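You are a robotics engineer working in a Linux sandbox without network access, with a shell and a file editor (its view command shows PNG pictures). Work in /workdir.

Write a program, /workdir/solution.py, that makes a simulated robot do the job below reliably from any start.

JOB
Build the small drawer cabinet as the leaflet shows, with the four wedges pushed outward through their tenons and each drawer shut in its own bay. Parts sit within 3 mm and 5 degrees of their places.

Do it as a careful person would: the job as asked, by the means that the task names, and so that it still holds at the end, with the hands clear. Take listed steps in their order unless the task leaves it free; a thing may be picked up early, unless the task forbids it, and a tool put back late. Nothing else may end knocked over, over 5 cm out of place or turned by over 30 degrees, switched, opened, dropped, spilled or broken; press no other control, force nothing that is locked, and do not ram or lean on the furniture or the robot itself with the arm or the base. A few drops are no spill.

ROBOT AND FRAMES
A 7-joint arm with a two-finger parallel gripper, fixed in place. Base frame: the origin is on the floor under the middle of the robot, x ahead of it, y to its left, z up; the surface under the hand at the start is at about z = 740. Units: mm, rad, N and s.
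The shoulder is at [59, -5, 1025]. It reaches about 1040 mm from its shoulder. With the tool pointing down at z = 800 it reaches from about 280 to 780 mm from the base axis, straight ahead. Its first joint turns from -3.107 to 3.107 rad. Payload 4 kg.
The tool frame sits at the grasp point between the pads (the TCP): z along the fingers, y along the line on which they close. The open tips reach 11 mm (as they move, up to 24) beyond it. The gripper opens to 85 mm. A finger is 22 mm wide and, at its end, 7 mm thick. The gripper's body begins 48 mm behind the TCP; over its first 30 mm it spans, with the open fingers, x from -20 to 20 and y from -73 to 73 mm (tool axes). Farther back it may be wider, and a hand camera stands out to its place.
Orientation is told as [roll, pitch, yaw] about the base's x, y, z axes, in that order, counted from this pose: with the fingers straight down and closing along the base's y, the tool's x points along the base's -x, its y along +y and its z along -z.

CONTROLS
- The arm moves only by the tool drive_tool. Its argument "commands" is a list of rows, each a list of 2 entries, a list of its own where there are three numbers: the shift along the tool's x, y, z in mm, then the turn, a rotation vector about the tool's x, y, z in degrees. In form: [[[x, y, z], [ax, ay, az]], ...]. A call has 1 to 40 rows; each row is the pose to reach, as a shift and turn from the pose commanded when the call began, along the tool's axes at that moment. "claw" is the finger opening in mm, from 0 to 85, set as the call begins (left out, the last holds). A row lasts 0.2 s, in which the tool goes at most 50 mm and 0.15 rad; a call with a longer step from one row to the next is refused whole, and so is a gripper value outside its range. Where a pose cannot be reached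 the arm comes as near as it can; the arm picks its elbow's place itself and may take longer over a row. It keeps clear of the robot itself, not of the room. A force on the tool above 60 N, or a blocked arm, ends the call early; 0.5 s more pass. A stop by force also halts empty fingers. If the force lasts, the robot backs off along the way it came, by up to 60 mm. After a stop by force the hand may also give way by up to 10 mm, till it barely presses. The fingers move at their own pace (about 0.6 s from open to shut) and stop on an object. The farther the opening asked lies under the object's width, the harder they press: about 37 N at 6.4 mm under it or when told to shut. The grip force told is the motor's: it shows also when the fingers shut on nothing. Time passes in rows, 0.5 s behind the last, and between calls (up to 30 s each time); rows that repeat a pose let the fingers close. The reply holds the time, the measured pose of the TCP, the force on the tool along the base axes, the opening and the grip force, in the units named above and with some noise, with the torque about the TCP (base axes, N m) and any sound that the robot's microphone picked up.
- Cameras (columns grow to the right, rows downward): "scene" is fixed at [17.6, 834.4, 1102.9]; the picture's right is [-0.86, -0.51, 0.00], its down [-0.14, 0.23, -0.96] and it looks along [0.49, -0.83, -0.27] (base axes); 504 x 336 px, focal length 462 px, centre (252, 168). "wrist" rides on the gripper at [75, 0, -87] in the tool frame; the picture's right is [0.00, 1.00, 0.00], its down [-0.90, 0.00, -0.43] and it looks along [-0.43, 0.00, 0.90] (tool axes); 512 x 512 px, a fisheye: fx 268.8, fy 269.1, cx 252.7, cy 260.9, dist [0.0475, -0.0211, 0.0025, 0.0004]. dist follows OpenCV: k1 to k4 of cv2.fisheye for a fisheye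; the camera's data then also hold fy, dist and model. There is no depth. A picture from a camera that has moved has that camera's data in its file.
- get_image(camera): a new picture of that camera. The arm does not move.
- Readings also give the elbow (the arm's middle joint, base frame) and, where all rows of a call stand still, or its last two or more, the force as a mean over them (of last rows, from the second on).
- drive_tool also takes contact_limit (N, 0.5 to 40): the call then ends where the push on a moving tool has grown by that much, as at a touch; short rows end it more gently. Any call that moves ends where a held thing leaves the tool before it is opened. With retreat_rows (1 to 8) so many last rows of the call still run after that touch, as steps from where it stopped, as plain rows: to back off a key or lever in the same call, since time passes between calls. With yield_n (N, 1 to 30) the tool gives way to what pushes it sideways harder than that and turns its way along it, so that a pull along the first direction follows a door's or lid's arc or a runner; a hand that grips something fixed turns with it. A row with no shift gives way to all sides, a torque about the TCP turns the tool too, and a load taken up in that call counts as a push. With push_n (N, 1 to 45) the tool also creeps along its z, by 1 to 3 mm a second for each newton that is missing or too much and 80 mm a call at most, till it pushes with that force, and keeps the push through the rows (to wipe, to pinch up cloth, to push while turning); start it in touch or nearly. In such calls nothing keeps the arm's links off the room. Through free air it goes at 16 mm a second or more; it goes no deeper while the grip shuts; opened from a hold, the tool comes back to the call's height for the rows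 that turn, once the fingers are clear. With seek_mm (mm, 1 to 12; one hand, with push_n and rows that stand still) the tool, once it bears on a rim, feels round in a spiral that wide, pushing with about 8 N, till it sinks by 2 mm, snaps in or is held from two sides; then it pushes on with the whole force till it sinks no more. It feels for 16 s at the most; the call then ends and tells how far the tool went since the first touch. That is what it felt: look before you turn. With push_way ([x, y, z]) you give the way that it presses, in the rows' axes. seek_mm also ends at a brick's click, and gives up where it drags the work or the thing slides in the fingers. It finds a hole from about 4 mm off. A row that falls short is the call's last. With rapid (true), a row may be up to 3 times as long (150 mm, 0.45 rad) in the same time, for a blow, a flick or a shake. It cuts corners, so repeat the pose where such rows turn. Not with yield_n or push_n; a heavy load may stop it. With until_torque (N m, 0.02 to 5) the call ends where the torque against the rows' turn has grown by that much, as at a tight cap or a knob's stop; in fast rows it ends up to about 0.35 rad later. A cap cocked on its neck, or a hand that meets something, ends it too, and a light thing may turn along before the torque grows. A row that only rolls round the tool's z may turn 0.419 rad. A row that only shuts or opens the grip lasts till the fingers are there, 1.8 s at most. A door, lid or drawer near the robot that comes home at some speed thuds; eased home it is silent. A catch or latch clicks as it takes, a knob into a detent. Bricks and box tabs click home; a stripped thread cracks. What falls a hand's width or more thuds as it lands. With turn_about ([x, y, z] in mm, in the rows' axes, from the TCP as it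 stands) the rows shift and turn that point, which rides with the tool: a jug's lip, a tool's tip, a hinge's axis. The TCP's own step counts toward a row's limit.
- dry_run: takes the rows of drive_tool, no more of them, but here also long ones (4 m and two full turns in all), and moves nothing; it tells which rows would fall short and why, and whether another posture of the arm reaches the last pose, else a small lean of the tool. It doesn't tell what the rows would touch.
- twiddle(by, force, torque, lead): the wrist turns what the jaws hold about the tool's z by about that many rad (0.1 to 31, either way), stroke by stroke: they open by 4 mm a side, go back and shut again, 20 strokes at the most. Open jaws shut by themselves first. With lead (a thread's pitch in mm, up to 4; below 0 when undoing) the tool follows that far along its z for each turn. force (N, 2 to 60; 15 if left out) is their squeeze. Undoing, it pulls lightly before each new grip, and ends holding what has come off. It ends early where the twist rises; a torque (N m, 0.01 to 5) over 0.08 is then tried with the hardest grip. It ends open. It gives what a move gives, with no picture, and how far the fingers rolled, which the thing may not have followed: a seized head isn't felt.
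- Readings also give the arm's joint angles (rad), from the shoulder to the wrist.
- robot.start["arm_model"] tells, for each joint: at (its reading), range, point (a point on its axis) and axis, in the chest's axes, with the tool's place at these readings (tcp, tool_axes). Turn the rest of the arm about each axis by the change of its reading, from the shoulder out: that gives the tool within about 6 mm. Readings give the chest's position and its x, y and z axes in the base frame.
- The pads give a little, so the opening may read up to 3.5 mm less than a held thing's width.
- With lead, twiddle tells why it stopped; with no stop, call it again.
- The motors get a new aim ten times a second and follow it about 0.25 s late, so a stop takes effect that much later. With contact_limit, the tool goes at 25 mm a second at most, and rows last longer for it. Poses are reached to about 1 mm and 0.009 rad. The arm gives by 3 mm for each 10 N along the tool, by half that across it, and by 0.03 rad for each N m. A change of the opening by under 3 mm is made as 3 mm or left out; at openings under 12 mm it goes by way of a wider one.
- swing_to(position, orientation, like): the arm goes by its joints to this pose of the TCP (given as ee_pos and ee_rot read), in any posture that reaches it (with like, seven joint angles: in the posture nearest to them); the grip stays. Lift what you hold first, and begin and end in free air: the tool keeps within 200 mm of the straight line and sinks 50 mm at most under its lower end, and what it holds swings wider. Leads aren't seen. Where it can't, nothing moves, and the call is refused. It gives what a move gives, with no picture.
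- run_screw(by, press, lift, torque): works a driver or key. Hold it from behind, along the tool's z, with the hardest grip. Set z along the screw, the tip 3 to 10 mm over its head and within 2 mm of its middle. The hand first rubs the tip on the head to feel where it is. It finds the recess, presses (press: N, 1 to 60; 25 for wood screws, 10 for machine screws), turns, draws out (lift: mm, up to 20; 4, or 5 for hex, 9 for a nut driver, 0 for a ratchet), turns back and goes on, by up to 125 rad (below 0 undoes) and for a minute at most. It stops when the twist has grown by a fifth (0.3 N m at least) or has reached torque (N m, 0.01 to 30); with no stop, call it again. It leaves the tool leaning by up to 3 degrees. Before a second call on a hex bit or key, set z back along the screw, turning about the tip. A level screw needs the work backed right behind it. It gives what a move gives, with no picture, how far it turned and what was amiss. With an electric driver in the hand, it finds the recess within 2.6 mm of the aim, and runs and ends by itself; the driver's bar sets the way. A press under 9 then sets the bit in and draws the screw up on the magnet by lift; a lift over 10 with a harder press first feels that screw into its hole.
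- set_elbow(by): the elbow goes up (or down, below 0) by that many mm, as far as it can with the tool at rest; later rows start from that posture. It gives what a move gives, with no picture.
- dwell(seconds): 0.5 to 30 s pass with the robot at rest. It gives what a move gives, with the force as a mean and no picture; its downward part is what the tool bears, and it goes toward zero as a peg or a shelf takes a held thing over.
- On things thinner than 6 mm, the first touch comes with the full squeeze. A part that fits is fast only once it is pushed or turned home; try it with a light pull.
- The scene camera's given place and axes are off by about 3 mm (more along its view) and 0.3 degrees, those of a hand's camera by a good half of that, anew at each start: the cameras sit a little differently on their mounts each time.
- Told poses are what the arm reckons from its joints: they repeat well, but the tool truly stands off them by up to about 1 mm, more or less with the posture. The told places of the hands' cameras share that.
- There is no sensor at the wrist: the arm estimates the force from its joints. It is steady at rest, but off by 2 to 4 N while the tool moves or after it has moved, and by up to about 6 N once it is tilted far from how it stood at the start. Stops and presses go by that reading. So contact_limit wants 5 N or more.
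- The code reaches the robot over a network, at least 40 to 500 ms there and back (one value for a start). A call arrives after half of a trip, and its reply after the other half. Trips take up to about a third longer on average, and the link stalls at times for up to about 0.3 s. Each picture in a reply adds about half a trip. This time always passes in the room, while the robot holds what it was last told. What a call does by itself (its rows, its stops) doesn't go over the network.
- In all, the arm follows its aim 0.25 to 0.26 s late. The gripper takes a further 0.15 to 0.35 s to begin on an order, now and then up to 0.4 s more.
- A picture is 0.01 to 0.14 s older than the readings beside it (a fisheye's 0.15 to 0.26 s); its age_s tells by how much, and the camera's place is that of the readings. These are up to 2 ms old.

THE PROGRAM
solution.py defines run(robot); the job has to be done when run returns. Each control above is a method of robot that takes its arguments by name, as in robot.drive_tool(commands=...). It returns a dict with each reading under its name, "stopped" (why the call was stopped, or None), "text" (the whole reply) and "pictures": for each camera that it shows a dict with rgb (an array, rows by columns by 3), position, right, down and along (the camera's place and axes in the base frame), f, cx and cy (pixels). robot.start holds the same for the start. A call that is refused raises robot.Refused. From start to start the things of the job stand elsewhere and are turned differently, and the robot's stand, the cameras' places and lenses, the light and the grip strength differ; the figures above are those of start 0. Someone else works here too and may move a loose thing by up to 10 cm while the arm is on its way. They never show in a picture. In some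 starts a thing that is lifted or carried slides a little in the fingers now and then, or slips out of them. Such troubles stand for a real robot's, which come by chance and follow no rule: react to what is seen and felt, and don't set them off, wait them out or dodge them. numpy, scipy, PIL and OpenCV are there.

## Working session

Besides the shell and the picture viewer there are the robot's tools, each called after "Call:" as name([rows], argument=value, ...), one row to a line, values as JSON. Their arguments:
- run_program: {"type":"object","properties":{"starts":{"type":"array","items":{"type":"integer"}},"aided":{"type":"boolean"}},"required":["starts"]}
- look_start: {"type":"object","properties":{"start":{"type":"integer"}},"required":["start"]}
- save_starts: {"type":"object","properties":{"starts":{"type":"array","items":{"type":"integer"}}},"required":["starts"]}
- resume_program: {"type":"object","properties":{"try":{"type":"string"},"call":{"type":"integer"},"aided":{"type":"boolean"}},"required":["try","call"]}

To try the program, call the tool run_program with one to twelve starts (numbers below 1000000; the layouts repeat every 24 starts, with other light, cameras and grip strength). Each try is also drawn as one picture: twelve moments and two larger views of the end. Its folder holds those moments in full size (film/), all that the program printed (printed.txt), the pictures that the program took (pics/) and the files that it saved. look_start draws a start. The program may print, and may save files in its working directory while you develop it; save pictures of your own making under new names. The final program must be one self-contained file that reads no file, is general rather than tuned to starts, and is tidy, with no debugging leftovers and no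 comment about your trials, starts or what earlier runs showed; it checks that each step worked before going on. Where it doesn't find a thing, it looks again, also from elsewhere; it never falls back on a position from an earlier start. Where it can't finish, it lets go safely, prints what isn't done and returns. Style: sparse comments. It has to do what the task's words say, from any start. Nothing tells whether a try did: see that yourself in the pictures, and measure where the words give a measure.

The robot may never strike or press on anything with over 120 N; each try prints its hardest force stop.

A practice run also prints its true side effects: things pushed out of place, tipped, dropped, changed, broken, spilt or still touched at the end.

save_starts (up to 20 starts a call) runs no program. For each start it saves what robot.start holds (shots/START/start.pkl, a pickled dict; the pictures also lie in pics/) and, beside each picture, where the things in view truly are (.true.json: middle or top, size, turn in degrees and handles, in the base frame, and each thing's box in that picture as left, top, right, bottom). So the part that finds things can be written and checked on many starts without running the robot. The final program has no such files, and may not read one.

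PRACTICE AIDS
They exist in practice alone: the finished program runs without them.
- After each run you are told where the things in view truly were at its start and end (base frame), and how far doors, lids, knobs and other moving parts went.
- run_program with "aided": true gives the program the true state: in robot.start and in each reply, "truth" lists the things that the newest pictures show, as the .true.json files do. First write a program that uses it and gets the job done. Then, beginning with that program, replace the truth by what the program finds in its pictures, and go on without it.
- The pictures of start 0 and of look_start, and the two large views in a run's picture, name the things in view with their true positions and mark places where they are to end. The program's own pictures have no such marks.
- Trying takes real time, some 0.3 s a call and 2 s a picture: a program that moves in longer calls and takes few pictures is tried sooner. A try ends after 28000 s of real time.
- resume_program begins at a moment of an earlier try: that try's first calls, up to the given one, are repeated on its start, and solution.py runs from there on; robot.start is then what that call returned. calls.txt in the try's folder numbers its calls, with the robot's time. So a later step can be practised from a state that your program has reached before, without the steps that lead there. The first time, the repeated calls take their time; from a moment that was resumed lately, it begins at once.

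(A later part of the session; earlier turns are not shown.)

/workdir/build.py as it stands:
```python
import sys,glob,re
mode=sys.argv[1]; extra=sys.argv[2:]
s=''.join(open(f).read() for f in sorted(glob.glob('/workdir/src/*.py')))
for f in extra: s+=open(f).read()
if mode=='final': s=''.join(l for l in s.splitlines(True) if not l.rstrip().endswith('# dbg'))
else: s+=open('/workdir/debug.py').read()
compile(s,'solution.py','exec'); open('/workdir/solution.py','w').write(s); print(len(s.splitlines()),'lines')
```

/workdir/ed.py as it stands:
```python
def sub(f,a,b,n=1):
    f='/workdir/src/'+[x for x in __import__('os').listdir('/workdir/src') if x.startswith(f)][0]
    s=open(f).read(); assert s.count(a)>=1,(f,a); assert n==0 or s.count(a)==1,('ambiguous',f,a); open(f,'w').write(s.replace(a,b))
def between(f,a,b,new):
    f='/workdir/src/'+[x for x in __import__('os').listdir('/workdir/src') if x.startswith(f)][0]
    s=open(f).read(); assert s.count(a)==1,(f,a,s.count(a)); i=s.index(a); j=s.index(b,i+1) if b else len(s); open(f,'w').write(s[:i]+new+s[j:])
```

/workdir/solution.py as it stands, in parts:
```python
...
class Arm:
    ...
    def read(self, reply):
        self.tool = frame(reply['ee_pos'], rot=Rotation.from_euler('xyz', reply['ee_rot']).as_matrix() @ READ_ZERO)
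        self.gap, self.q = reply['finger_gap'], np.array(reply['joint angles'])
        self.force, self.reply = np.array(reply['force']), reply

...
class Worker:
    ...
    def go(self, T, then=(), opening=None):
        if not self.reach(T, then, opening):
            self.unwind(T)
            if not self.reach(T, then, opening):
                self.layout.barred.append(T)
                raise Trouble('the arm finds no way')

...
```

```bash
cd /workdir && cat src/a_geom.py src/b_see.py
```

```text
"""Builds the small drawer cabinet: plinth, sides, back, dividers, shelves, top, wedges, drawers."""
import contextlib
import copy
import functools
import itertools
from collections import namedtuple

import cv2
import numpy as np
from scipy.ndimage import gaussian_filter1d
from scipy.spatial import cKDTree
from scipy.spatial.transform import Rotation

TABLE = 740.0
X, Y, Z = np.eye(3)
DOWN = np.diag([1.0, -1.0, -1.0])
READ_ZERO = np.diag([-1.0, 1.0, -1.0])
UPPER_ARM, FOREARM = 420.8, 314.4


# ---------------------------------------------------------------- geometry

def spin(vector):
    return Rotation.from_rotvec(vector).as_matrix()


def frame(pos=(0, 0, 0), yaw=0.0, rot=None):
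    T = np.eye(4)
    T[:3, :3] = spin(Z * np.radians(yaw)) if rot is None else rot
    T[:3, 3] = pos
    return T


def inv(T):
    return frame(-T[:3, :3].T @ T[:3, 3], rot=T[:3, :3].T)


def apply(T, points):
    return np.asarray(points, float) @ T[:3, :3].T + T[:3, 3]


def shifted(T, shift):
    return frame(T[:3, 3] + shift, rot=T[:3, :3])


def nudged(T, step, pivot=(0, 0, 0)):
    """T moved by a shift and a rotation vector along its own axes, about a point of its own."""
    R = spin(step[3:6])
    return T @ frame(np.add(step[:3], pivot) - R @ pivot, rot=R)


def yaw_of(T):
    return np.degrees(np.arctan2(T[1, 0], T[0, 0]))


def level(T, ground):
    """T set level, at the height of another pose."""
    return frame((*T[:2, 3], ground[2, 3]), yaw_of(T))


def lean_of(T, up=Z):
    return np.degrees(np.arccos(np.clip(T[2, :3] @ up, -1, 1)))


def apart(A, B, point=(0, 0, 0)):
    turn = Rotation.from_matrix(A[:3, :3].T @ B[:3, :3]).magnitude()
    return np.linalg.norm(apply(A, point) - apply(B, point)), np.degrees(turn)


def unit(v):
    return v / (np.linalg.norm(v, axis=-1, keepdims=True) + 1e-12)


def wrap(a):
    return (a + np.pi) % (2 * np.pi) - np.pi


def grid(*axes):
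    return np.stack(np.meshgrid(*axes, indexing='ij'), -1).reshape(-1, len(axes)).astype(float)


def span(lo, hi, step):
    return np.linspace(lo, hi, int(np.ceil((hi - lo) / step - 1e-6)) + 1)


def corners_of(box):
    return grid(*np.reshape(box, (3, 2)))


def moved_balls(T, balls):
    return np.c_[apply(T, balls[:, :3]), balls[:, 3]]


class Boxes:
    """Oriented boxes, each given as (frame, (x0, x1, y0, y1, z0, z1))."""

    def __init__(self, items):
        limits = np.array([b for _, b in items], float).reshape(-1, 3, 2)
        frames = np.array([T for T, _ in items]).reshape(-1, 4, 4)
        self.axes = frames[:, :3, :3]
        self.half = (limits[:, :, 1] - limits[:, :, 0]) / 2
        self.mid = np.einsum('nij,nj->ni', self.axes, limits.mean(2)) + frames[:, :3, 3]

    def local(self, points, pick=slice(None)):
        return (points[None] - self.mid[pick, None]) @ self.axes[pick]

    def distance(self, points, pick=slice(None)):
        q = np.abs(self.local(points, pick)) - self.half[pick, None]
        return np.sqrt((np.maximum(q, 0) ** 2).sum(-1)) + np.minimum(q.max(-1), 0)

    def clearance(self, balls, enough=30.0):
        """The smallest gap to balls given as rows of x, y, z, radius."""
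        best = enough
        for chunk in np.array_split(balls, max(1, len(balls) // 300)):
            mid = chunk[:, :3].mean(0)
            reach = (np.linalg.norm(chunk[:, :3] - mid, axis=1) + chunk[:, 3]).max()
            pick = self.distance(mid[None])[:, 0] < reach + best
            if pick.any():
                best = min(best, (self.distance(chunk[:, :3], pick) - chunk[:, 3]).min())
        return best

    def hide(self, eye, points, grow=-0.25):
        """Which points can't be seen from the eye."""
        if not len(self.mid) or not len(points):
            return np.zeros(len(points), bool)
        origin = self.local(eye[None])
        way = self.local(points) - origin + 1e-9
        half = self.half[:, None] + grow
        a, b = (-half - origin) / way, (half - origin) / way
        enter, leave = np.minimum(a, b).max(-1), np.maximum(a, b).min(-1)
        return ((enter < leave) & (enter < 1) & (leave > 0)).any(0)


# ---------------------------------------------------------------- the gripper

def finger_joints(gap):
    """In the tool's y, z: the pivots and ends of one finger's links, and how far its tip reaches."""
    a = np.arcsin((gap / 2 - 5.5) / 57)
    pivot, crank = np.array([12.7, -77.5]), np.array([30.6, -84.0])
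    knuckle = pivot + 57 * np.array([np.sin(a), np.cos(a)])
    outer = crank + 32.5 * np.array([np.cos(0.5 - a), np.sin(0.5 - a)])
    return pivot, knuckle, knuckle + (19.5, -5), outer, crank, knuckle[1] + 45


def tip_reach(gap):
    return finger_joints(gap)[-1]


def finger_links(gap):
    """Bars of one finger: two ends in y, z, half the thickness and half the width."""
    pivot, knuckle, heel, outer, crank, tip = finger_joints(gap)
    face = gap / 2
    return [((face + 3.25, tip - 3.25), (face + 3.25, tip - 34), 3.25, 11),
            ((face + 9.5, tip - 10), (face + 9.5, tip - 42), 3.5, 7.5),
            (knuckle, pivot, 6.5, 19), (knuckle, heel, 6.5, 14), (heel, outer, 7, 14), (outer, crank, 8, 8)]


def gripper_boxes(tool, gap):
    boxes = [(tool, (-20, 20, -22, 22, -85, -50)), (tool, (-20, 20, -40, 40, -110, -74))]
    for (a, b, r, width), side in itertools.product(finger_links(min(gap, 85)), (-1, 1)):
        y, z = np.subtract(b, a) * (side, 1)
        bar = frame((0, side * a[0], a[1]), rot=spin(X * np.arctan2(z, y)))
        boxes.append((tool @ bar, (-width, width, -r, np.hypot(y, z) + r, -r, r)))
    return boxes


@functools.lru_cache(None)
def gripper_balls(gap):
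    balls = []
    for a, b, r, width in finger_links(gap):
        steps = span(0, 1, 1.7 * r / np.linalg.norm(np.subtract(b, a)))
        for t, x in grid(steps, span(r - width, width - r, 1.9 * r)):
            y, z = np.add(a, t * np.subtract(b, a))
            balls += [(x, y, z, r), (x, -y, z, r)]
    balls += [(x, y, -62, 11) for x in (-8, 8) for y in (-12, 0, 12)]
    balls += [(0, y, -85, 20) for y in (-23, 0, 23)]
    balls += [(26 * np.cos(a), 26 * np.sin(a), -115, 14) for a in np.arange(10) * np.pi / 5]
    balls += [(0, 0, -z, 42) for z in range(140, 330, 25)]
    balls += [(-45, y, -z, 12) for y in (-9, 9) for z in (94, 107, 120)]
    balls += [(x, y, z, 10) for x, z in ((74, -102), (87, -97), (80, -114), (93, -109)) for y in (-6, 6)]
    balls += [(55, 0, -120, 11)] + [(x, y, -150, 21) for x in (52, 80) for y in (-27, 0, 27)]
    return np.array(balls, float)


# ---------------------------------------------------------------- the parts

class Shape:
    """Solid boxes and sampled edges. A pale edge is brighter on its face's side."""

    def __init__(self, *boxes, step=4.0):
        self.boxes, self.step, self.samples, self.lines = list(boxes), step, np.zeros((0, 13)), set()
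        self.limits = np.array(boxes, float).reshape(-1, 3, 2)
        self.lo, self.hi = self.limits[:, :, 0].min(0), self.limits[:, :, 1].max(0)
        self.middle, self.size = (self.lo + self.hi) / 2, np.linalg.norm(self.hi - self.lo)
        self.corners = np.vstack([corners_of(box) for box in boxes])

    def edge(self, a, b, normal, pale=False):
        """Seen from outside, the face lies to the left of the way from a to b."""
        self.lines |= {(tuple(a), tuple(b)), (tuple(b), tuple(a))}
        a, b = np.array(a, float), np.array(b, float)
        length = np.linalg.norm(b - a)
        count = max(4, round(length / self.step))
        along = unit(b - a)
        rest = np.r_[along, np.cross(along, normal), normal, pale]
        ends = min(1.5, length / 4) / length
        rows = [np.r_[a + t * (b - a), rest] for t in np.linspace(ends, 1 - ends, count)]
        self.samples = np.vstack([self.samples, rows])

    def face(self, points, normal, pale=False, hole=False, skip=()):
        points = np.array(points, float)
        following = np.roll(points, -1, 0)
        forward = (np.cross(points, following).sum(0) @ normal > 0) != hole
        for k, (a, b) in enumerate(zip(points, following)):
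            if k not in skip:
                self.edge(*((a, b) if forward else (b, a)), normal, pale)

    def flat(self, x0, x1, y0, y1, z, **how):
        self.face([(x0, y0, z), (x1, y0, z), (x1, y1, z), (x0, y1, z)], Z, **how)

    def prism(self, profile, x0, x1, skip=()):
        """A profile in y, z, given anticlockwise, drawn out along x."""
        for x, normal in ((x0, -X), (x1, X)):
            self.face([(x, *p) for p in profile], normal, skip=skip)
        for k, (a, b) in enumerate(zip(profile, profile[1:] + profile[:1])):
            if k not in skip:
                normal = unit(np.array([0.0, b[1] - a[1], a[0] - b[0]]))
                self.face([(x0, *a), (x1, *a), (x1, *b), (x0, *b)], normal)

    def block(self, x0, x1, y0, y1, z0, z1, skip=()):
        self.prism([(y0, z0), (y1, z0), (y1, z1), (y0, z1)], x0, x1, skip)

    @functools.lru_cache(None)
    def balls(self):
        balls = []
        for limits in self.limits:
            r = min(6.0, np.ptp(limits, axis=1).min() / 2)
            centres = grid(*[span(lo + r, hi - r, 16) for lo, hi in limits])
            balls.append(np.c_[centres, np.full(len(centres), r)])
        return np.vstack(balls)


def joined(pieces):
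    """One shape from pieces given as (shape, frame), turned by right angles only."""
    s = Shape(*[np.sort(apply(T, np.reshape(box, (3, 2)).T), 0).T.ravel() for shape, T in pieces for box in shape.boxes])
    for shape, T in pieces:
        rows = shape.samples.copy()
        rows[:, :12] = (rows[:, :12].reshape(-1, 3) @ T[:3, :3].T).reshape(-1, 12)
        rows[:, :3] += T[:3, 3]
        s.samples = np.vstack([s.samples, rows])
    return s


def plinth_shape():
    s = Shape((-125, 125, -55, 55, 0, 24))
    s.flat(-125, 125, -55, 55, 24, pale=True)
    for k in (-1, 1):
        s.flat(105 * k - 6.4, 105 * k + 6.4, -25.4, 25.4, 24, pale=True, hole=True)
        s.flat(34.5 * k - 4.9, 34.5 * k + 4.9, -38.9, 33.9, 24, pale=True, hole=True)
    return s


def side_shape(inward):
    """The origin lies between the shoulders; the grooved face looks along inward times x."""
    s = Shape((-6, 6, -45, 45, 0, 151.2), (-6, 6, -25, 25, -14, 0),
              (-6, 6, -33, -7, 151.2, 186), (-6, 6, 7, 33, 151.2, 186), step=5)
    half = [(25, -12), (25, 0), (45, 0), (45, 151.2), (33, 151.2), (33, 184), (7, 184), (7, 151.2)]
    s.prism(half + [(-y, z) for y, z in half[::-1]], -6, 6, skip=(5, 9, 15))
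    for x, y in grid((-6, 6), (-20, 20)):
        s.face([(x, y - 5.4, 162.2), (x, y + 5.4, 162.2), (x, y + 5.4, 176), (x, y - 5.4, 176)], X * x / 6, hole=True)
    return grooved(s, inward)


def grooved(s, inward):
    for y0, y1, z0, z1 in ((-45, 33.6, 41.6, 51.4), (-45, 33.6, 96.6, 106.4), (33.6, 40.4, 0, 151.2)):
        corners = [(6 * inward, y, z) for y, z in ((y0, z0), (y1, z0), (y1, z1), (y0, z1))]
        s.face(corners, X * inward, hole=True, skip=(1, 3) if z0 else (0, 2))
    return s


def back_shape():
    s = Shape((-103.5, 103.5, -3, 3, 0, 151), step=6)
    s.block(-103.5, 103.5, -3, 3, 0.7, 150.6)
    return s


def divider_shape():
    s = Shape((-4.5, 4.5, -36, 36, 0, 49), step=3)
    s.block(-4.5, 4.5, -36, 36, 0.7, 48.3)
    return s


def shelf_shape():
    s = Shape((-103.5, 103.5, -39, 39, 0, 9), (-96, 96, -39, -33, 9, 23))
    for k in (-1, 1):
        corners = [(k * x, y, 9) for x, y in ((4.9, -33), (4.9, 33), (103.2, 33), (103.2, -39))]
        s.face(corners, Z, pale=True, skip=(1, 3))
    s.flat(-96, 96, -39, -33, 23)
    s.face([(-96, -39, 9), (96, -39, 9), (96, -39, 23), (-96, -39, 23)], -Y, skip=(0, 2))
    s.face([(-96, -33, 9), (96, -33, 9), (96, -33, 23), (-96, -33, 23)], Y, skip=(2,))
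    s.edge((-103.5, -39, 0), (103.5, -39, 0), -Y)
    return s


def top_shape():
    s = Shape((-125, 125, -55, 55, 0, 12), (-33, 33, -6, 6, 12, 44), (-22, 22, -6, 6, 44, 58))
    s.flat(-125, 125, -55, 55, 12, pale=True)
    for x, y in grid((-105, 105), (-20, 20)):
        s.flat(x - 6.4, x + 6.4, y - 13.4, y + 13.4, 12, pale=True, hole=True)
    return s


def wedge_shape():
    """The tip points along y."""
    s = Shape((-5, 5, -24, -8, 0, 14), (-5, 5, -8, 8, 0, 11.7), (-5, 5, 8, 24, 0, 8.5), step=2.5)
    s.face([(-5, 20, 9.6), (-5, -24, 16), (5, -24, 16), (5, 20, 9.6)], unit(np.array([0, 7, 48])), skip=(3,))
    s.face([(-5, -24, 0), (5, -24, 0), (5, -24, 16), (-5, -24, 16)], -Y, skip=(2,))
    s.face([(-5, 20, 0), (-5, -24, 0), (5, -24, 0), (5, 20, 0)], -Z, skip=(3,))
    s.edge((4, 24, 9), (-4, 24, 9), Z)
    s.edge((4, 24, 0.7), (-4, 24, 0.7), Y)
    for k in (-1, 1):
        s.face([(5 * k, y, z) for y, z in ((-24, 0), (20, 0), (20, 9.6), (-24, 16))], X * k, skip=(1, 2))
    return s


def fallen_wedge_shape():
    """With the edges that show only from the side or from below."""
    s = Shape(*wedge_shape().boxes, step=2.5)
    s.prism([(-24, 0), (22, 0), (22, 9), (-24, 16)], -5, 5, skip=(1,))
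    tip = [(4, 24, 7.8), (-4, 24, 7.8), (-4, 24, 1), (4, 24, 1)]
    for a, b, normal in zip(tip, tip[1:] + tip[:1], (Z, -X, -Z, X)):
        s.edge(a, b, normal)
    return s


def fallen_drawer_shape():
    s = Shape(*drawer_shape().boxes, step=3)
    s.block(-29, 29, -39, 38, 0, 40)
    s.flat(-25, 25, -33, 35, 40, hole=True)
    return s


def drawer_shape():
    s = Shape((-29, -25, -39, 38, 0, 40), (25, 29, -39, 38, 0, 40), (-29, 29, -39, -33, 0, 40),
              (-28, 28, 35, 39, 0, 39), (-29, 29, -39, 38, 0, 4), (-6, 6, -55, -39, 11, 23), step=3)
    s.face([(-29, 35, 40), (-29, -39, 40), (29, -39, 40), (29, 35, 40)], Z, skip=(3,))
    s.flat(-25, 25, -33, 35, 40, hole=True)
    s.face([(-29, -39, 0), (29, -39, 0), (29, 38, 0), (-29, 38, 0)], -Z)
    s.edge((27, 39, 38.6), (-27, 39, 38.6), Z)
    for k in (-1, 1):
        s.face([(29 * k, y, z) for y, z in ((-39, 0), (37, 0), (37, 40), (-39, 40))], X * k, skip=(2,))
    s.face([(x, -39, z) for x, z in ((-29, 0), (29, 0), (29, 40), (-29, 40))], -Y, skip=(2,))
    return s


def stand_shape(length, width, height):
    s = Shape((-length / 2, length / 2, -width / 2, width / 2, 0, height), step=6)
    s.flat(-length / 2, length / 2, -width / 2, width / 2, height)
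    return s


def foot_shape(x):
    """The short edge under one end of the back."""
    s = Shape(*SHAPES['back'].boxes, step=0.6)
    s.edge((x, -2, 0), (x, 2, 0), X * np.sign(x))
    return s


def pads_shape():
    """The pads of the open fingers, in the tool's frame."""
    s = Shape((-10, 10, 45, 48, -26, 7), (-10, 10, -48, -45, -26, 7), step=1)
    for k in (-1, 1):
        s.face([(11, k * y, z) for y, z in ((43.95, 7.05), (49.1, 7.05), (49.1, -26.9), (43.95, -26.9))], X)
        s.face([(x, k * 42.6, z) for x, z in ((10, 10.6), (-11, 10.45), (-11, -24))], -k * Y, skip=(2,))
    return s


DRAWERS = ('blue drawer', 'red drawer', 'yellow drawer')
SHAPES = {'plinth': plinth_shape(), 'left side': side_shape(1), 'right side': side_shape(-1), 'back': back_shape(),
          'divider': divider_shape(), 'shelf': shelf_shape(), 'top': top_shape(), 'wedge': wedge_shape(),
          'rack': stand_shape(280, 104, 24), 'holder': stand_shape(140, 40, 28), **dict.fromkeys(DRAWERS, drawer_shape())}
STANDS = [('rack', frame()), ('holder', frame((295, 73, 0)))]
RACKED = [('left side', frame((-117, 0, 24))), ('right side', frame((-67, 0, 24))), ('back', frame((295, 73, 6))),
          *[('divider', frame((x, 0, 10))) for x in (-15, 29, 73, 117)]]
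SHAPES['kit'] = joined([(SHAPES[kind], T) for kind, T in STANDS + RACKED])
FALLEN = {**SHAPES, 'wedge': fallen_wedge_shape(), **dict.fromkeys(DRAWERS, fallen_drawer_shape())}
GROOVES = {kind: grooved(Shape(*SHAPES[kind].boxes), inward) for kind, inward in (('left side', 1), ('right side', -1))}
FEET = [foot_shape(x) for x in (-103.5, 103.5)]
EDGE_ON = ('back', 'divider')


def rests(kind, *rolls):
    """The poses in which a part can rest on the plane z = 0, with its middle over the origin."""
    poses = [frame(rot=spin(np.radians(roll) * unit(axis))) for axis, roll in rolls]
    points = [apply(T, SHAPES[kind].corners) for T in poses]
    return [shifted(T, -np.r_[(p.min(0) + p.max(0))[:2] / 2, p[:, 2].min()]) for T, p in zip(poses, points)]


UPRIGHT, ON_SIDE = (Z, 0), [(Y, 90), (Y, -90)]
RESTS = {kind: rests(kind, *rolls) for kinds, rolls in (
    (('plinth', 'shelf', 'top'), [UPRIGHT]), (('left side', 'right side'), ON_SIDE), (('back',), [UPRIGHT]),
    (('divider',), [UPRIGHT, (Y, 90), (X, 90)]),
    (('wedge',), [UPRIGHT, *ON_SIDE, (X, 188.3), (X, 90), (X, -90)]),
    (DRAWERS, [UPRIGHT, *ON_SIDE, (X, -90), (X, 180)])) for kind in kinds}


# ---------------------------------------------------------------- pictures

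HAND_EYE = frame((75, 0, -86.9), rot=spin(-Y * np.arctan2(0.43, 0.9)) @ spin(Z * np.pi / 2))
CLIPPED = np.log(252)


def camera_pose(picture):
    axes = np.array([picture[k] for k in ('right', 'down', 'along')], float).T
    return frame(picture['position'], rot=Rotation.from_matrix(axes).as_matrix())


class View:
    """A picture of the hand camera. mount corrects the camera's told place."""

    def __init__(self, picture, hand_eye, gap, mount):
        self.lens = picture['f'], picture['fy'], picture['cx'] - 0.5, picture['cy'] - 0.5, np.asarray(picture['dist'])
        self.told = camera_pose(picture)
        self.tool, self.gap, self.mount = self.told @ inv(hand_eye), gap, mount
        self.rgb = np.asarray(picture['rgb'], np.float32)
        r, g, b = cv2.split(cv2.GaussianBlur(self.rgb, (0, 0), 0.6))
        self.tones = cv2.merge([(r + g + b) / 3, r - g, (r + g) / 2 - b])
        r, g, b = (np.log(cv2.GaussianBlur(c, (0, 0), 0.6) + 4) for c in (r, g, b))
        # what is overexposed counts as pale wood
        self.hues = cv2.merge([g, r - g, np.where(g > CLIPPED, np.maximum(g - b, 0.33), g - b)])
        self.disc = np.zeros(self.rgb.shape[:2], np.uint8)
        cv2.circle(self.disc, (round(self.lens[2]), round(self.lens[3])), 289, 1, -1)
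        self.disc[:6], self.disc[-6:], self.disc[:, :6], self.disc[:, -6:] = 0, 0, 0, 0
        hand = np.array([apply(T, corners_of(box)) for T, box in gripper_boxes(self.tool, gap)])
        self.open = self.disc & cv2.erode(self.paint(np.ones_like(self.disc), hand), np.ones((7, 7), np.uint8))

    @property
    def camera(self):
        return self.told @ self.mount

    @property
    def eye(self):
        return self.camera[:3, 3]

    def project(self, points):
        fx, fy, cx, cy, k = self.lens
        c = apply(inv(self.camera), points)
        r = np.hypot(c[..., 0], c[..., 1]) + 1e-9
        t = np.minimum(np.arctan2(r, c[..., 2]), 1.5)
        t2 = t * t
        scale = t * (1 + t2 * (k[0] + t2 * (k[1] + t2 * (k[2] + t2 * k[3])))) / r
        return np.stack([cx + fx * scale * c[..., 0], cy + fy * scale * c[..., 1]], -1)

    def rays(self, uv):
        fx, fy, cx, cy, k = self.lens
        xy, angles = (uv - (cx, cy)) / (fx, fy), np.linspace(0, 1.5, 300)
        t = np.interp(np.linalg.norm(xy, axis=1), angles * np.polyval([*k[::-1], 1], angles ** 2), angles)[:, None]
        return np.c_[np.sin(t) * unit(xy), np.cos(t)] @ self.camera[:3, :3].T

    def paint(self, mask, solids):
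        """Clears the mask where the solids show, each given by eight corners."""
        solids = solids[(apply(inv(self.camera), solids)[..., 2] > 0).any(1)]
        for uv in self.project((solids[:, :, None] + solids[:, None]).reshape(-1, 64, 3) / 2):
            cv2.fillConvexPoly(mask, cv2.convexHull(uv.round().astype(np.int32)), 0)
        return mask

    def of_hand(self):
        """The same picture with the gripper not masked out, for what is held in front of it."""
        view = copy.copy(self)
        view.open = self.disc
        return view

    def beside(self, boxes):
        """The pixels that show none of the boxes."""
        solids = []
        for T, box in boxes:
            cuts = [span(lo - 1.5, hi + 1.5, 80) for lo, hi in np.reshape(box, (3, 2))]
            solids += [apply(T, grid(*piece)) for piece in itertools.product(*[zip(c, c[1:]) for c in cuts])]
        return self.paint(self.open.copy(), np.reshape(solids, (-1, 8, 3)))

    def sample(self, image, uv, smooth=True):
        flat = np.asarray(uv, np.float32).reshape(-1, 2)
        padded = np.vstack([flat, np.zeros((-len(flat) % 512, 2), np.float32)]).reshape(-1, 512, 2)
        out = cv2.remap(image, padded, None, cv2.INTER_LINEAR if smooth else cv2.INTER_NEAREST)
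        return out.reshape(-1, *image.shape[2:])[:len(flat)].reshape(*uv.shape[:-1], *image.shape[2:])

    def sees(self, points, solids):
        seen = self.sample(self.open, self.project(points), False) > 0
        seen[seen] = ~solids.hide(self.eye, points[seen])
        return seen


class Edges:
    """The edge strength across each visible edge sample of a shape, within reach pixels."""
    STEP = 0.5

    def __init__(self, view, shape, T, others, reach):
        self.view, s = view, shape.samples
        points = apply(T, s[:, :3])
        along, out, normal = (s[:, k:k + 3] @ T[:3, :3].T for k in (3, 6, 9))
        facing = (unit(view.eye - points) * normal).sum(1) > 0.06
        solids = Boxes([(T, b) for b in shape.boxes] + others)
        self.index = np.flatnonzero(facing)
        if len(self.index):
            self.index = self.index[view.sees(points[facing] + 0.1 * normal[facing], solids)]
        self.count = len(self.index)
        if not self.count:
            return
        self.points, along, out = points[self.index], along[self.index], out[self.index]
        self.uv = view.project(self.points)
        lens = np.stack([view.project(self.points + 0.1 * e) - self.uv for e in np.eye(3)], -1) * 10
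        tangent = unit(np.einsum('nij,nj->ni', lens, along))
        across = tangent[:, ::-1] * (1, -1)
        across *= np.sign(np.einsum('ni,nij,nj->n', across, lens, out))[:, None]
        self.across, self.pull = across, np.einsum('ni,nij->nj', across, lens)
        self.offsets = np.arange(-reach, reach + 0.01, self.STEP)
        wide = np.arange(-reach - 0.5, reach + 0.51, self.STEP)
        uv = self.uv[:, None] + wide[:, None] * across[:, None]
        tones = sum(view.sample(view.tones, uv + k * tangent[:, None]) for k in (-1.3, 0, 1.3)) / 3
        fall = tones[:, :-2] - tones[:, 2:]
        pale = s[self.index, 12:13] > 0
        strength = np.where(pale, fall[..., 0] + 0.5 * fall[..., 2],
                            np.sqrt((fall ** 2) @ (1.0, 2.0, 1.5)))
        self.strength = np.maximum(strength, 0) * view.sample(view.open, uv[:, 1:-1], False)
        self.level = 1.5 + 0.04 * tones[:, 1:-1, 0]

    def peaks(self):
        """For each offset: how much it counts as an edge, and the exact offset of that edge."""
        g = self.strength
        left, right = np.roll(g, 1, 1), np.roll(g, -1, 1)
        peak = (g >= left) & (g > right)
        peak[:, [0, -1]] = False
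        exact = self.offsets + self.STEP * np.clip((right - left) / (2 * (2 * g - left - right) + 1e-6), -1, 1)
        nearby = cv2.dilate(g.astype(np.float32), np.ones((1, 11), np.uint8))
        return peak * g ** 2 / (g ** 2 + self.level ** 2) * g / (nearby + 1e-6), exact

    def match(self, width):
        """The offset to the likeliest edge of each sample, and its weight."""
        worth, exact = self.peaks()
        worth = worth * np.exp(-0.5 * (exact / width) ** 2)
        best, rows = worth.argmax(1), np.arange(self.count)
        return exact[rows, best], worth[rows, best]

    def jacobian(self, T, pivot):
        arm = self.points - apply(T, pivot)
        return np.hstack([self.pull @ T[:3, :3], np.cross(arm, self.pull) @ T[:3, :3]])


def spread(x=0.0, y=0.0, z=0.0, rx=0.0, ry=0.0, rz=0.0):
    """How far a pose may be off along and about its own axes, in mm and degrees."""
    return np.r_[x, y, z, np.radians([rx, ry, rz])]


def sliding(T, reach, rise, turn):
    """The spread of a thing that slides and turns on a level surface, whichever way up it lies."""
    return spread(*np.abs(np.array([(reach, reach, rise), (0, 0, turn)]) @ np.abs(T[:3, :3])).round(2).ravel())


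def edges_in(views, shape, T, others, reach):
    return [e for e in (Edges(v, shape, T, others, reach) for v in views) if e.count]


def search(views, shape, T, limits, others, pivot):
    """The best poses on a grid over the three loosest ways to move."""
    size = np.r_[1, 1, 1, np.full(3, shape.size / 2)]
    loose = np.argsort(-limits * size)[:3]
    found = edges_in(views, shape, T, others, 2)
    if not found:
        return []
    J = np.vstack([e.jacobian(T, pivot) for e in found])[:, loose]
    pixels = np.percentile(np.abs(J), 90, axis=0) * limits[loose]
    steps = grid(*[np.linspace(-1, 1, 2 * int(np.clip(np.ceil(p / 1.5), 1, 9)) + 1) for p in pixels])
    steps *= limits[loose]
    reach = int(np.clip(pixels.sum(), 4, 40))
    worth = np.vstack([e.peaks()[0] for e in edges_in(views, shape, T, others, reach)]).astype(np.float32)
    blur = max(2.0, pixels.max() / 5)
    worth = np.minimum(cv2.GaussianBlur(worth, (0, 1), blur) * blur * 2.5, 1)
    rows = np.arange(0, len(J), max(1, len(J) // 250))
    at = np.clip(np.rint((steps @ J[rows].T + reach) / Edges.STEP).astype(int), 0, worth.shape[1] - 1)
    score, poses = worth[rows, at].mean(1), []
    for _ in range(2):
        best = steps[score.argmax()]
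        step = np.zeros(6)
        step[loose] = best
        poses.append(nudged(T, step, pivot))
        score[np.sqrt((((steps - best) @ J[rows].T) ** 2).mean(1)) < 3] = -1
    return poses


class Fit:
    """A shape's pose, refined until its edges lie on those in the pictures."""

    def __init__(self, views, shape, T, limits, others=(), pivot=None, coarse=True):
        self.views, self.shape, self.others, self.limits = views, shape, list(others), limits
        self.pivot = shape.middle if pivot is None else np.array(pivot, float)
        self.prior = T
        starts = [T] + (search(views, shape, T, limits, self.others, self.pivot) if coarse else [])
        self.score, self.count, self.T, self.doubt = max((self.refine(s) for s in starts), key=lambda r: r[0])

    def refine(self, T):
        free = self.limits > 0
        stiff = 4 / self.limits[free] ** 2
        for width in (2.5, 1.8, 1.2, 0.9, 0.7):
            found = edges_in(self.views, self.shape, T, self.others, 6 if width > 1.5 else 4)
            if sum(e.count for e in found) < 8:
                return 0.0, 0, T, self.limits
            J = np.vstack([e.jacobian(T, self.pivot) for e in found])[:, free]
            offset, worth = np.hstack([e.match(width) for e in found])
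            back = inv(T) @ self.prior
            home = np.r_[apply(back, self.pivot) - self.pivot, Rotation.from_matrix(back[:3, :3]).as_rotvec()]
            normal = J.T @ (J * worth[:, None]) + np.diag(stiff)
            step = np.zeros(6)
            step[free] = np.linalg.solve(normal, J.T @ (offset * worth) + stiff * home[free])
            T = nudged(T, step, self.pivot)
        doubt = np.zeros(6)
        doubt[free] = np.sqrt(np.diag(np.linalg.inv(normal)))
        return worth.mean(), len(worth), T, doubt
```

```bash
cd /workdir && ./r - <<'E'
from ed import *
between('f', "        upright = np.r_[np.clip(arm.q[0]", "\n    def go(self", "")
E
python3 build.py final; awk 'length>120 {print FILENAME":"FNR": "$0}' solution.py; ./r - <<'E'
import ast,re,collections
src=open('solution.py').read(); t=ast.parse(src)
words=collections.Counter(re.findall(r'[A-Za-z_]\w*',src))
for n in ast.walk(t):
    if isinstance(n,(ast.FunctionDef,ast.ClassDef)) and words[n.name]<2: print('unused def',n.name)
    if isinstance(n,ast.FunctionDef):
        st={x.id for x in ast.walk(n) if isinstance(x,ast.Name) and isinstance(x.ctx,ast.Store)}|{a.arg for a in n.args.args}
        ld={x.id for x in ast.walk(n) if isinstance(x,ast.Name) and isinstance(x.ctx,ast.Load)}
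        for v in st-ld-{'_','self'}: print('unused',n.name,v)
for n in t.body:
    for x in ast.walk(n) if isinstance(n,ast.Assign) else ():
        if isinstance(x,ast.Name) and isinstance(x.ctx,ast.Store) and words[x.id]<2: print('unused global',x.id)
sa={x.attr for x in ast.walk(t) if isinstance(x,ast.Attribute) and isinstance(x.ctx,ast.Store)}
la={x.attr for x in ast.walk(t) if isinstance(x,ast.Attribute) and isinstance(x.ctx,ast.Load)}
print('attrs never read',sa-la)
E
grep -n '#' solution.py | grep -v -- '-----' | cut -c1-170; sed -n '/def unwind/,/def go/p' solution.py
```

```text
2753 lines
solution.py:244:     s = Shape(*[np.sort(apply(T, np.reshape(box, (3, 2)).T), 0).T.ravel() for shape, T in pieces for box in shape.boxes])
solution.py:380:           'rack': stand_shape(280, 104, 24), 'holder': stand_shape(140, 40, 28), **dict.fromkeys(DRAWERS, drawer_shape())}
solution.py:641:              'dark': [(red - 0.09) / 0.05, (0.55 - red) / 0.08, (0.15 + 0.6 * red - yellow) / 0.05, (0.3 - light) / 0.1],
solution.py:746:         best = self.best_views(views, apply(T, grid(*np.linspace(shape.lo, shape.hi, 4).T[:2], [OUTLINES[kind][1]])), known)
solution.py:749:         merits = [fit.score + 0.15 * self.marked(best if kind == 'wedge' else views, kind, fit.T, known) for fit in fits]
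solution.py:961:         poses = [self.right_way_up(T) for run in straight_runs(self.cloud, 16) for T in self.wires.along(run, self.cloud)]
solution.py:1112:     """Finds a way for a body (balls in the tool's frame) among solids; if it can, also for where a load may slide to."""
solution.py:1185:             last, most = self.posture(q, poses + after), np.maximum((2.2, *twists, 3.0 if easy else np.pi), np.abs(q[::2]))
solution.py:1193:         demands = [(22, (1.5, 1.5), self.slid), (10, (1.5, 2.2), self.slid), (10, (1.5, 2.2), None), (5, (2.2, 3.0), None)]
solution.py:1308:         """The postures in which a twisted upper arm or forearm turns back, with the joint next to it nearly straight."""
solution.py:1401:     'shelf': grip_options('shelf', (0, -36), LENGTHWISE, 6, (20,), tilted(-12, 10.5, (0,)) + tilted(0, 10.5, (15, 30, 45))),
solution.py:1481:     steps = [seat(kind, kind, x, 0, 0, (0, 0, 34), (0, 0, 19)) for kind, x in (('right side', 105), ('left side', -105))]
solution.py:1483:     steps += [seat('bottom divider', 'divider', x, -2.5, -7, (0, -10, 22), (0, 0, 11), LENGTHWISE) for x in (34.5, -34.5)]
solution.py:1774:         """Where to touch a thing that the fingers don't get round, how to move it to where they do, and if by pressing."""
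solution.py:1807:             lost = [(T, box) for t in self.layout.things if t.lost for T in self.slots(t) for box in SHAPES[t.kind].boxes]
solution.py:1829:             late = opening is not None and self.planner(opening).clearance(arm.aim) < min(3, self.planner().clearance(arm.aim))
solution.py:1830:             poses = self.planner(None if late else opening).route(arm.q, arm.aim, T, then, easy, again and flipped(arm.q))
solution.py:1934:             found = views[1:] and self.finder.find(views, 'kit', (frame((0, 0, TABLE)), (-400, 1000, -800, 1000)), [], 8)
solution.py:2012:             points = apply(thing.T, grid(*np.linspace(thing.shape.lo, thing.shape.hi, 4).T[:2], [thing.shape.hi[2] / 2]))
solution.py:2104:         places = sorted(apply(room, grid(span(-160, 740, 225), (-110, 90, 290), [0])), key=lambda p: np.linalg.norm(p - last))
solution.py:2212:         arm.glide(line(arm.aim, shifted(arm.aim, way * 0.3), 8) + line(shifted(arm.aim, way * 0.3), shifted(arm.aim, way), 20))
solution.py:2406:             fits = [Fit([view], SHAPES[seat.kind], cabinet.T @ nudged(seat.T, spread(ry=lean)), limits, cover, (0, 0, 0))
solution.py:2683:         spot = thing.kind in ('divider', 'wedge', *PUSHED) and layout.spot(thing, self.seat_for(thing), layout.cabinet.T, self.grip)
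solution.py:2752:         print(f'Stopped: {reason}. Not done:', ', '.join(seat.name for seat in SEATS[builder.done:]) or 'the last check')
unused push through
unused build turn
unused global DOWN
attrs never read {'doubt', 'across', 'force'}
428:        # what is overexposed counts as pale wood
664:# colour, the outline's height, length and width, and the turns in which that outline looks the same
670:# what shows a part's front: its colour, where it lies and which way it looks
1025:# the robot's own mast and the head on it
1341:# the tool's pose in the part's frame, the offset from which the open fingers come, the part's axis that is up,
1342:# and how the part rolls as the fingers shut
1471:# a part's pose in the plinth's frame, the turns that leave it the same, and offsets on its way in:
1472:# where it waits, where it is lined up, and where it is let go
2268:# how far a part that was let go may lie from its seat: along and about its own axes
2558:                # a side gives way outward only, so the top is caught at the end that it lies away from
2622:            # a divider that stands on the rim of its groove leans the way that it has to go
    def unwind(self, goal=None):
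        """Takes the hand high up, and the arm back to its usual posture, from where a goal is easy to reach."""
        def over(T, radius):
            azimuth, (heading, tilt) = np.clip(self.chain.polar(T[:3, 3])[1], -0.5, 0.9), tool_state(T)[3:]
            return tool_pose(*self.chain.place(radius, azimuth), 1190 if self.held else 1130, heading, tilt / 3)

        arm = self.arm
        for radius in (440, 520, 370):
            high, planner = over(arm.aim, radius), self.planner()
            poses = planner.route(arm.q, arm.aim, high, may_flip=True) or planner.route(None, arm.aim, high)
            if poses and arm.glide(poses):
                usual = high if self.held else self.lookout(self.chain.polar(high[:3, 3])[1], radius, 1130, 0)
                with contextlib.suppress(arm.robot.Refused):
                    stops = arm.untwisting()
                    for T, posture in stops if all(planner.clearance(T) > 25 for T, _ in stops) else ():
                        arm.swing(T, posture)
                    return arm.stand_up(usual if goal is None else over(goal, radius))

    def go(self, T, then=(), opening=None):
```

```bash
cd /workdir && sed -n '636,646p;742,752p;958,963p' solution.py; grep -n -E "doubt\b|\.across|self\.force|\.force" src/*.py | grep -v depth_doubt | cut -c1-160
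```

```text
def likeness(colour, hues):
    """From -1 to 1, for hues taken against the table's: brightness, red over green, green over blue."""
    light, red, yellow = np.moveaxis(hues, -1, 0)
    tests = {'pale': [(yellow - 0.075) / 0.03, (light + yellow - 0.15) / 0.2, (0.21 - red) / 0.04],
             'brown': [(red - 0.14) / 0.04, (0.45 - red) / 0.08, (0.45 - yellow) / 0.1],
             'dark': [(red - 0.09) / 0.05, (0.55 - red) / 0.08, (0.15 + 0.6 * red - yellow) / 0.05, (0.3 - light) / 0.1],
             'blue': [(-red - 0.04) / 0.05, (-yellow - 0.15) / 0.08],
             'red': [(red - 0.37) / 0.06, (0.35 - yellow) / 0.1],
             'yellow': [(yellow - 0.38) / 0.08],
             'brass': [(yellow - 0.25) / 0.15],
             'green': [(0.02 - red) / 0.08, (yellow - 0.1) / 0.05],

    def prove(self, views, kind, T, known, reach=12.0):
        """The best fit near a pose, in any of the turns that its outline leaves open."""
        shape = SHAPES[kind]
        best = self.best_views(views, apply(T, grid(*np.linspace(shape.lo, shape.hi, 4).T[:2], [OUTLINES[kind][1]])), known)
        limits = spread(reach, reach, self.depth_doubt, 0, 0, 14 if OUTLINES[kind][2] < 100 else 5)
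        fits = [Fit(best, shape, T @ frame(yaw=turn), limits, known) for turn in OUTLINES[kind][4]]
        merits = [fit.score + 0.15 * self.marked(best if kind == 'wedge' else views, kind, fit.T, known) for fit in fits]
        fit = fits[np.argmax(merits)]
        fit.merit, fit.lead = max(merits), np.diff(sorted(merits + [0]))[-1]
        return fit
    def likeliest(self, guesses=()):
        """A few ways in which the part may lie here, the likeliest first."""
        shape, tried = self.shape, []
        poses = [self.right_way_up(T) for run in straight_runs(self.cloud, 16) for T in self.wires.along(run, self.cloud)]
        poses.sort(key=lambda T: -self.wires.explains(T, self.cloud))
        for T in distinct(poses, shape.middle, 4, 10, 200):
src/b_see.py:111:        self.across, self.pull = across, np.einsum('ni,nij->nj', across, lens)
src/b_see.py:194:        self.score, self.count, self.T, self.doubt = max((self.refine(s) for s in starts), key=lambda r: r[0])
src/b_see.py:211:        doubt = np.zeros(6)
src/b_see.py:212:        doubt[free] = np.sqrt(np.diag(np.linalg.inv(normal)))
src/b_see.py:213:        return worth.mean(), len(worth), T, doubt
src/d_arm.py:269:        self.force, self.reply = np.array(reply['force']), reply
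src/d_arm.py:283:                note('stop', self.reply['stopped'], 'off %.1f %.1f' % (shift, turn), self.force, self.q)  # dbg
src/f_hand.py:271:        """Looks at the things that are in doubt."""
src/f_hand.py:364:            note('gripped', thing.kind, 'gap', arm.gap, 'off', pose(inv(G) @ reached), 'F', arm.force)  # dbg
src/f_hand.py:479:        note('dragged', thing.kind, way, pressing, pose(inv(shifted(T, way)) @ arm.tool), arm.force)  # dbg
src/g_job.py:211:        note('pushed', through, 'F', arm.force, 'missing', missing, 'lean', lean, versus(self.held))  # dbg
src/g_job.py:254:        note('ready', seat.name, pose(inv(self.tool_for(poses[0])) @ arm.tool), 'F', arm.force)  # dbg
```

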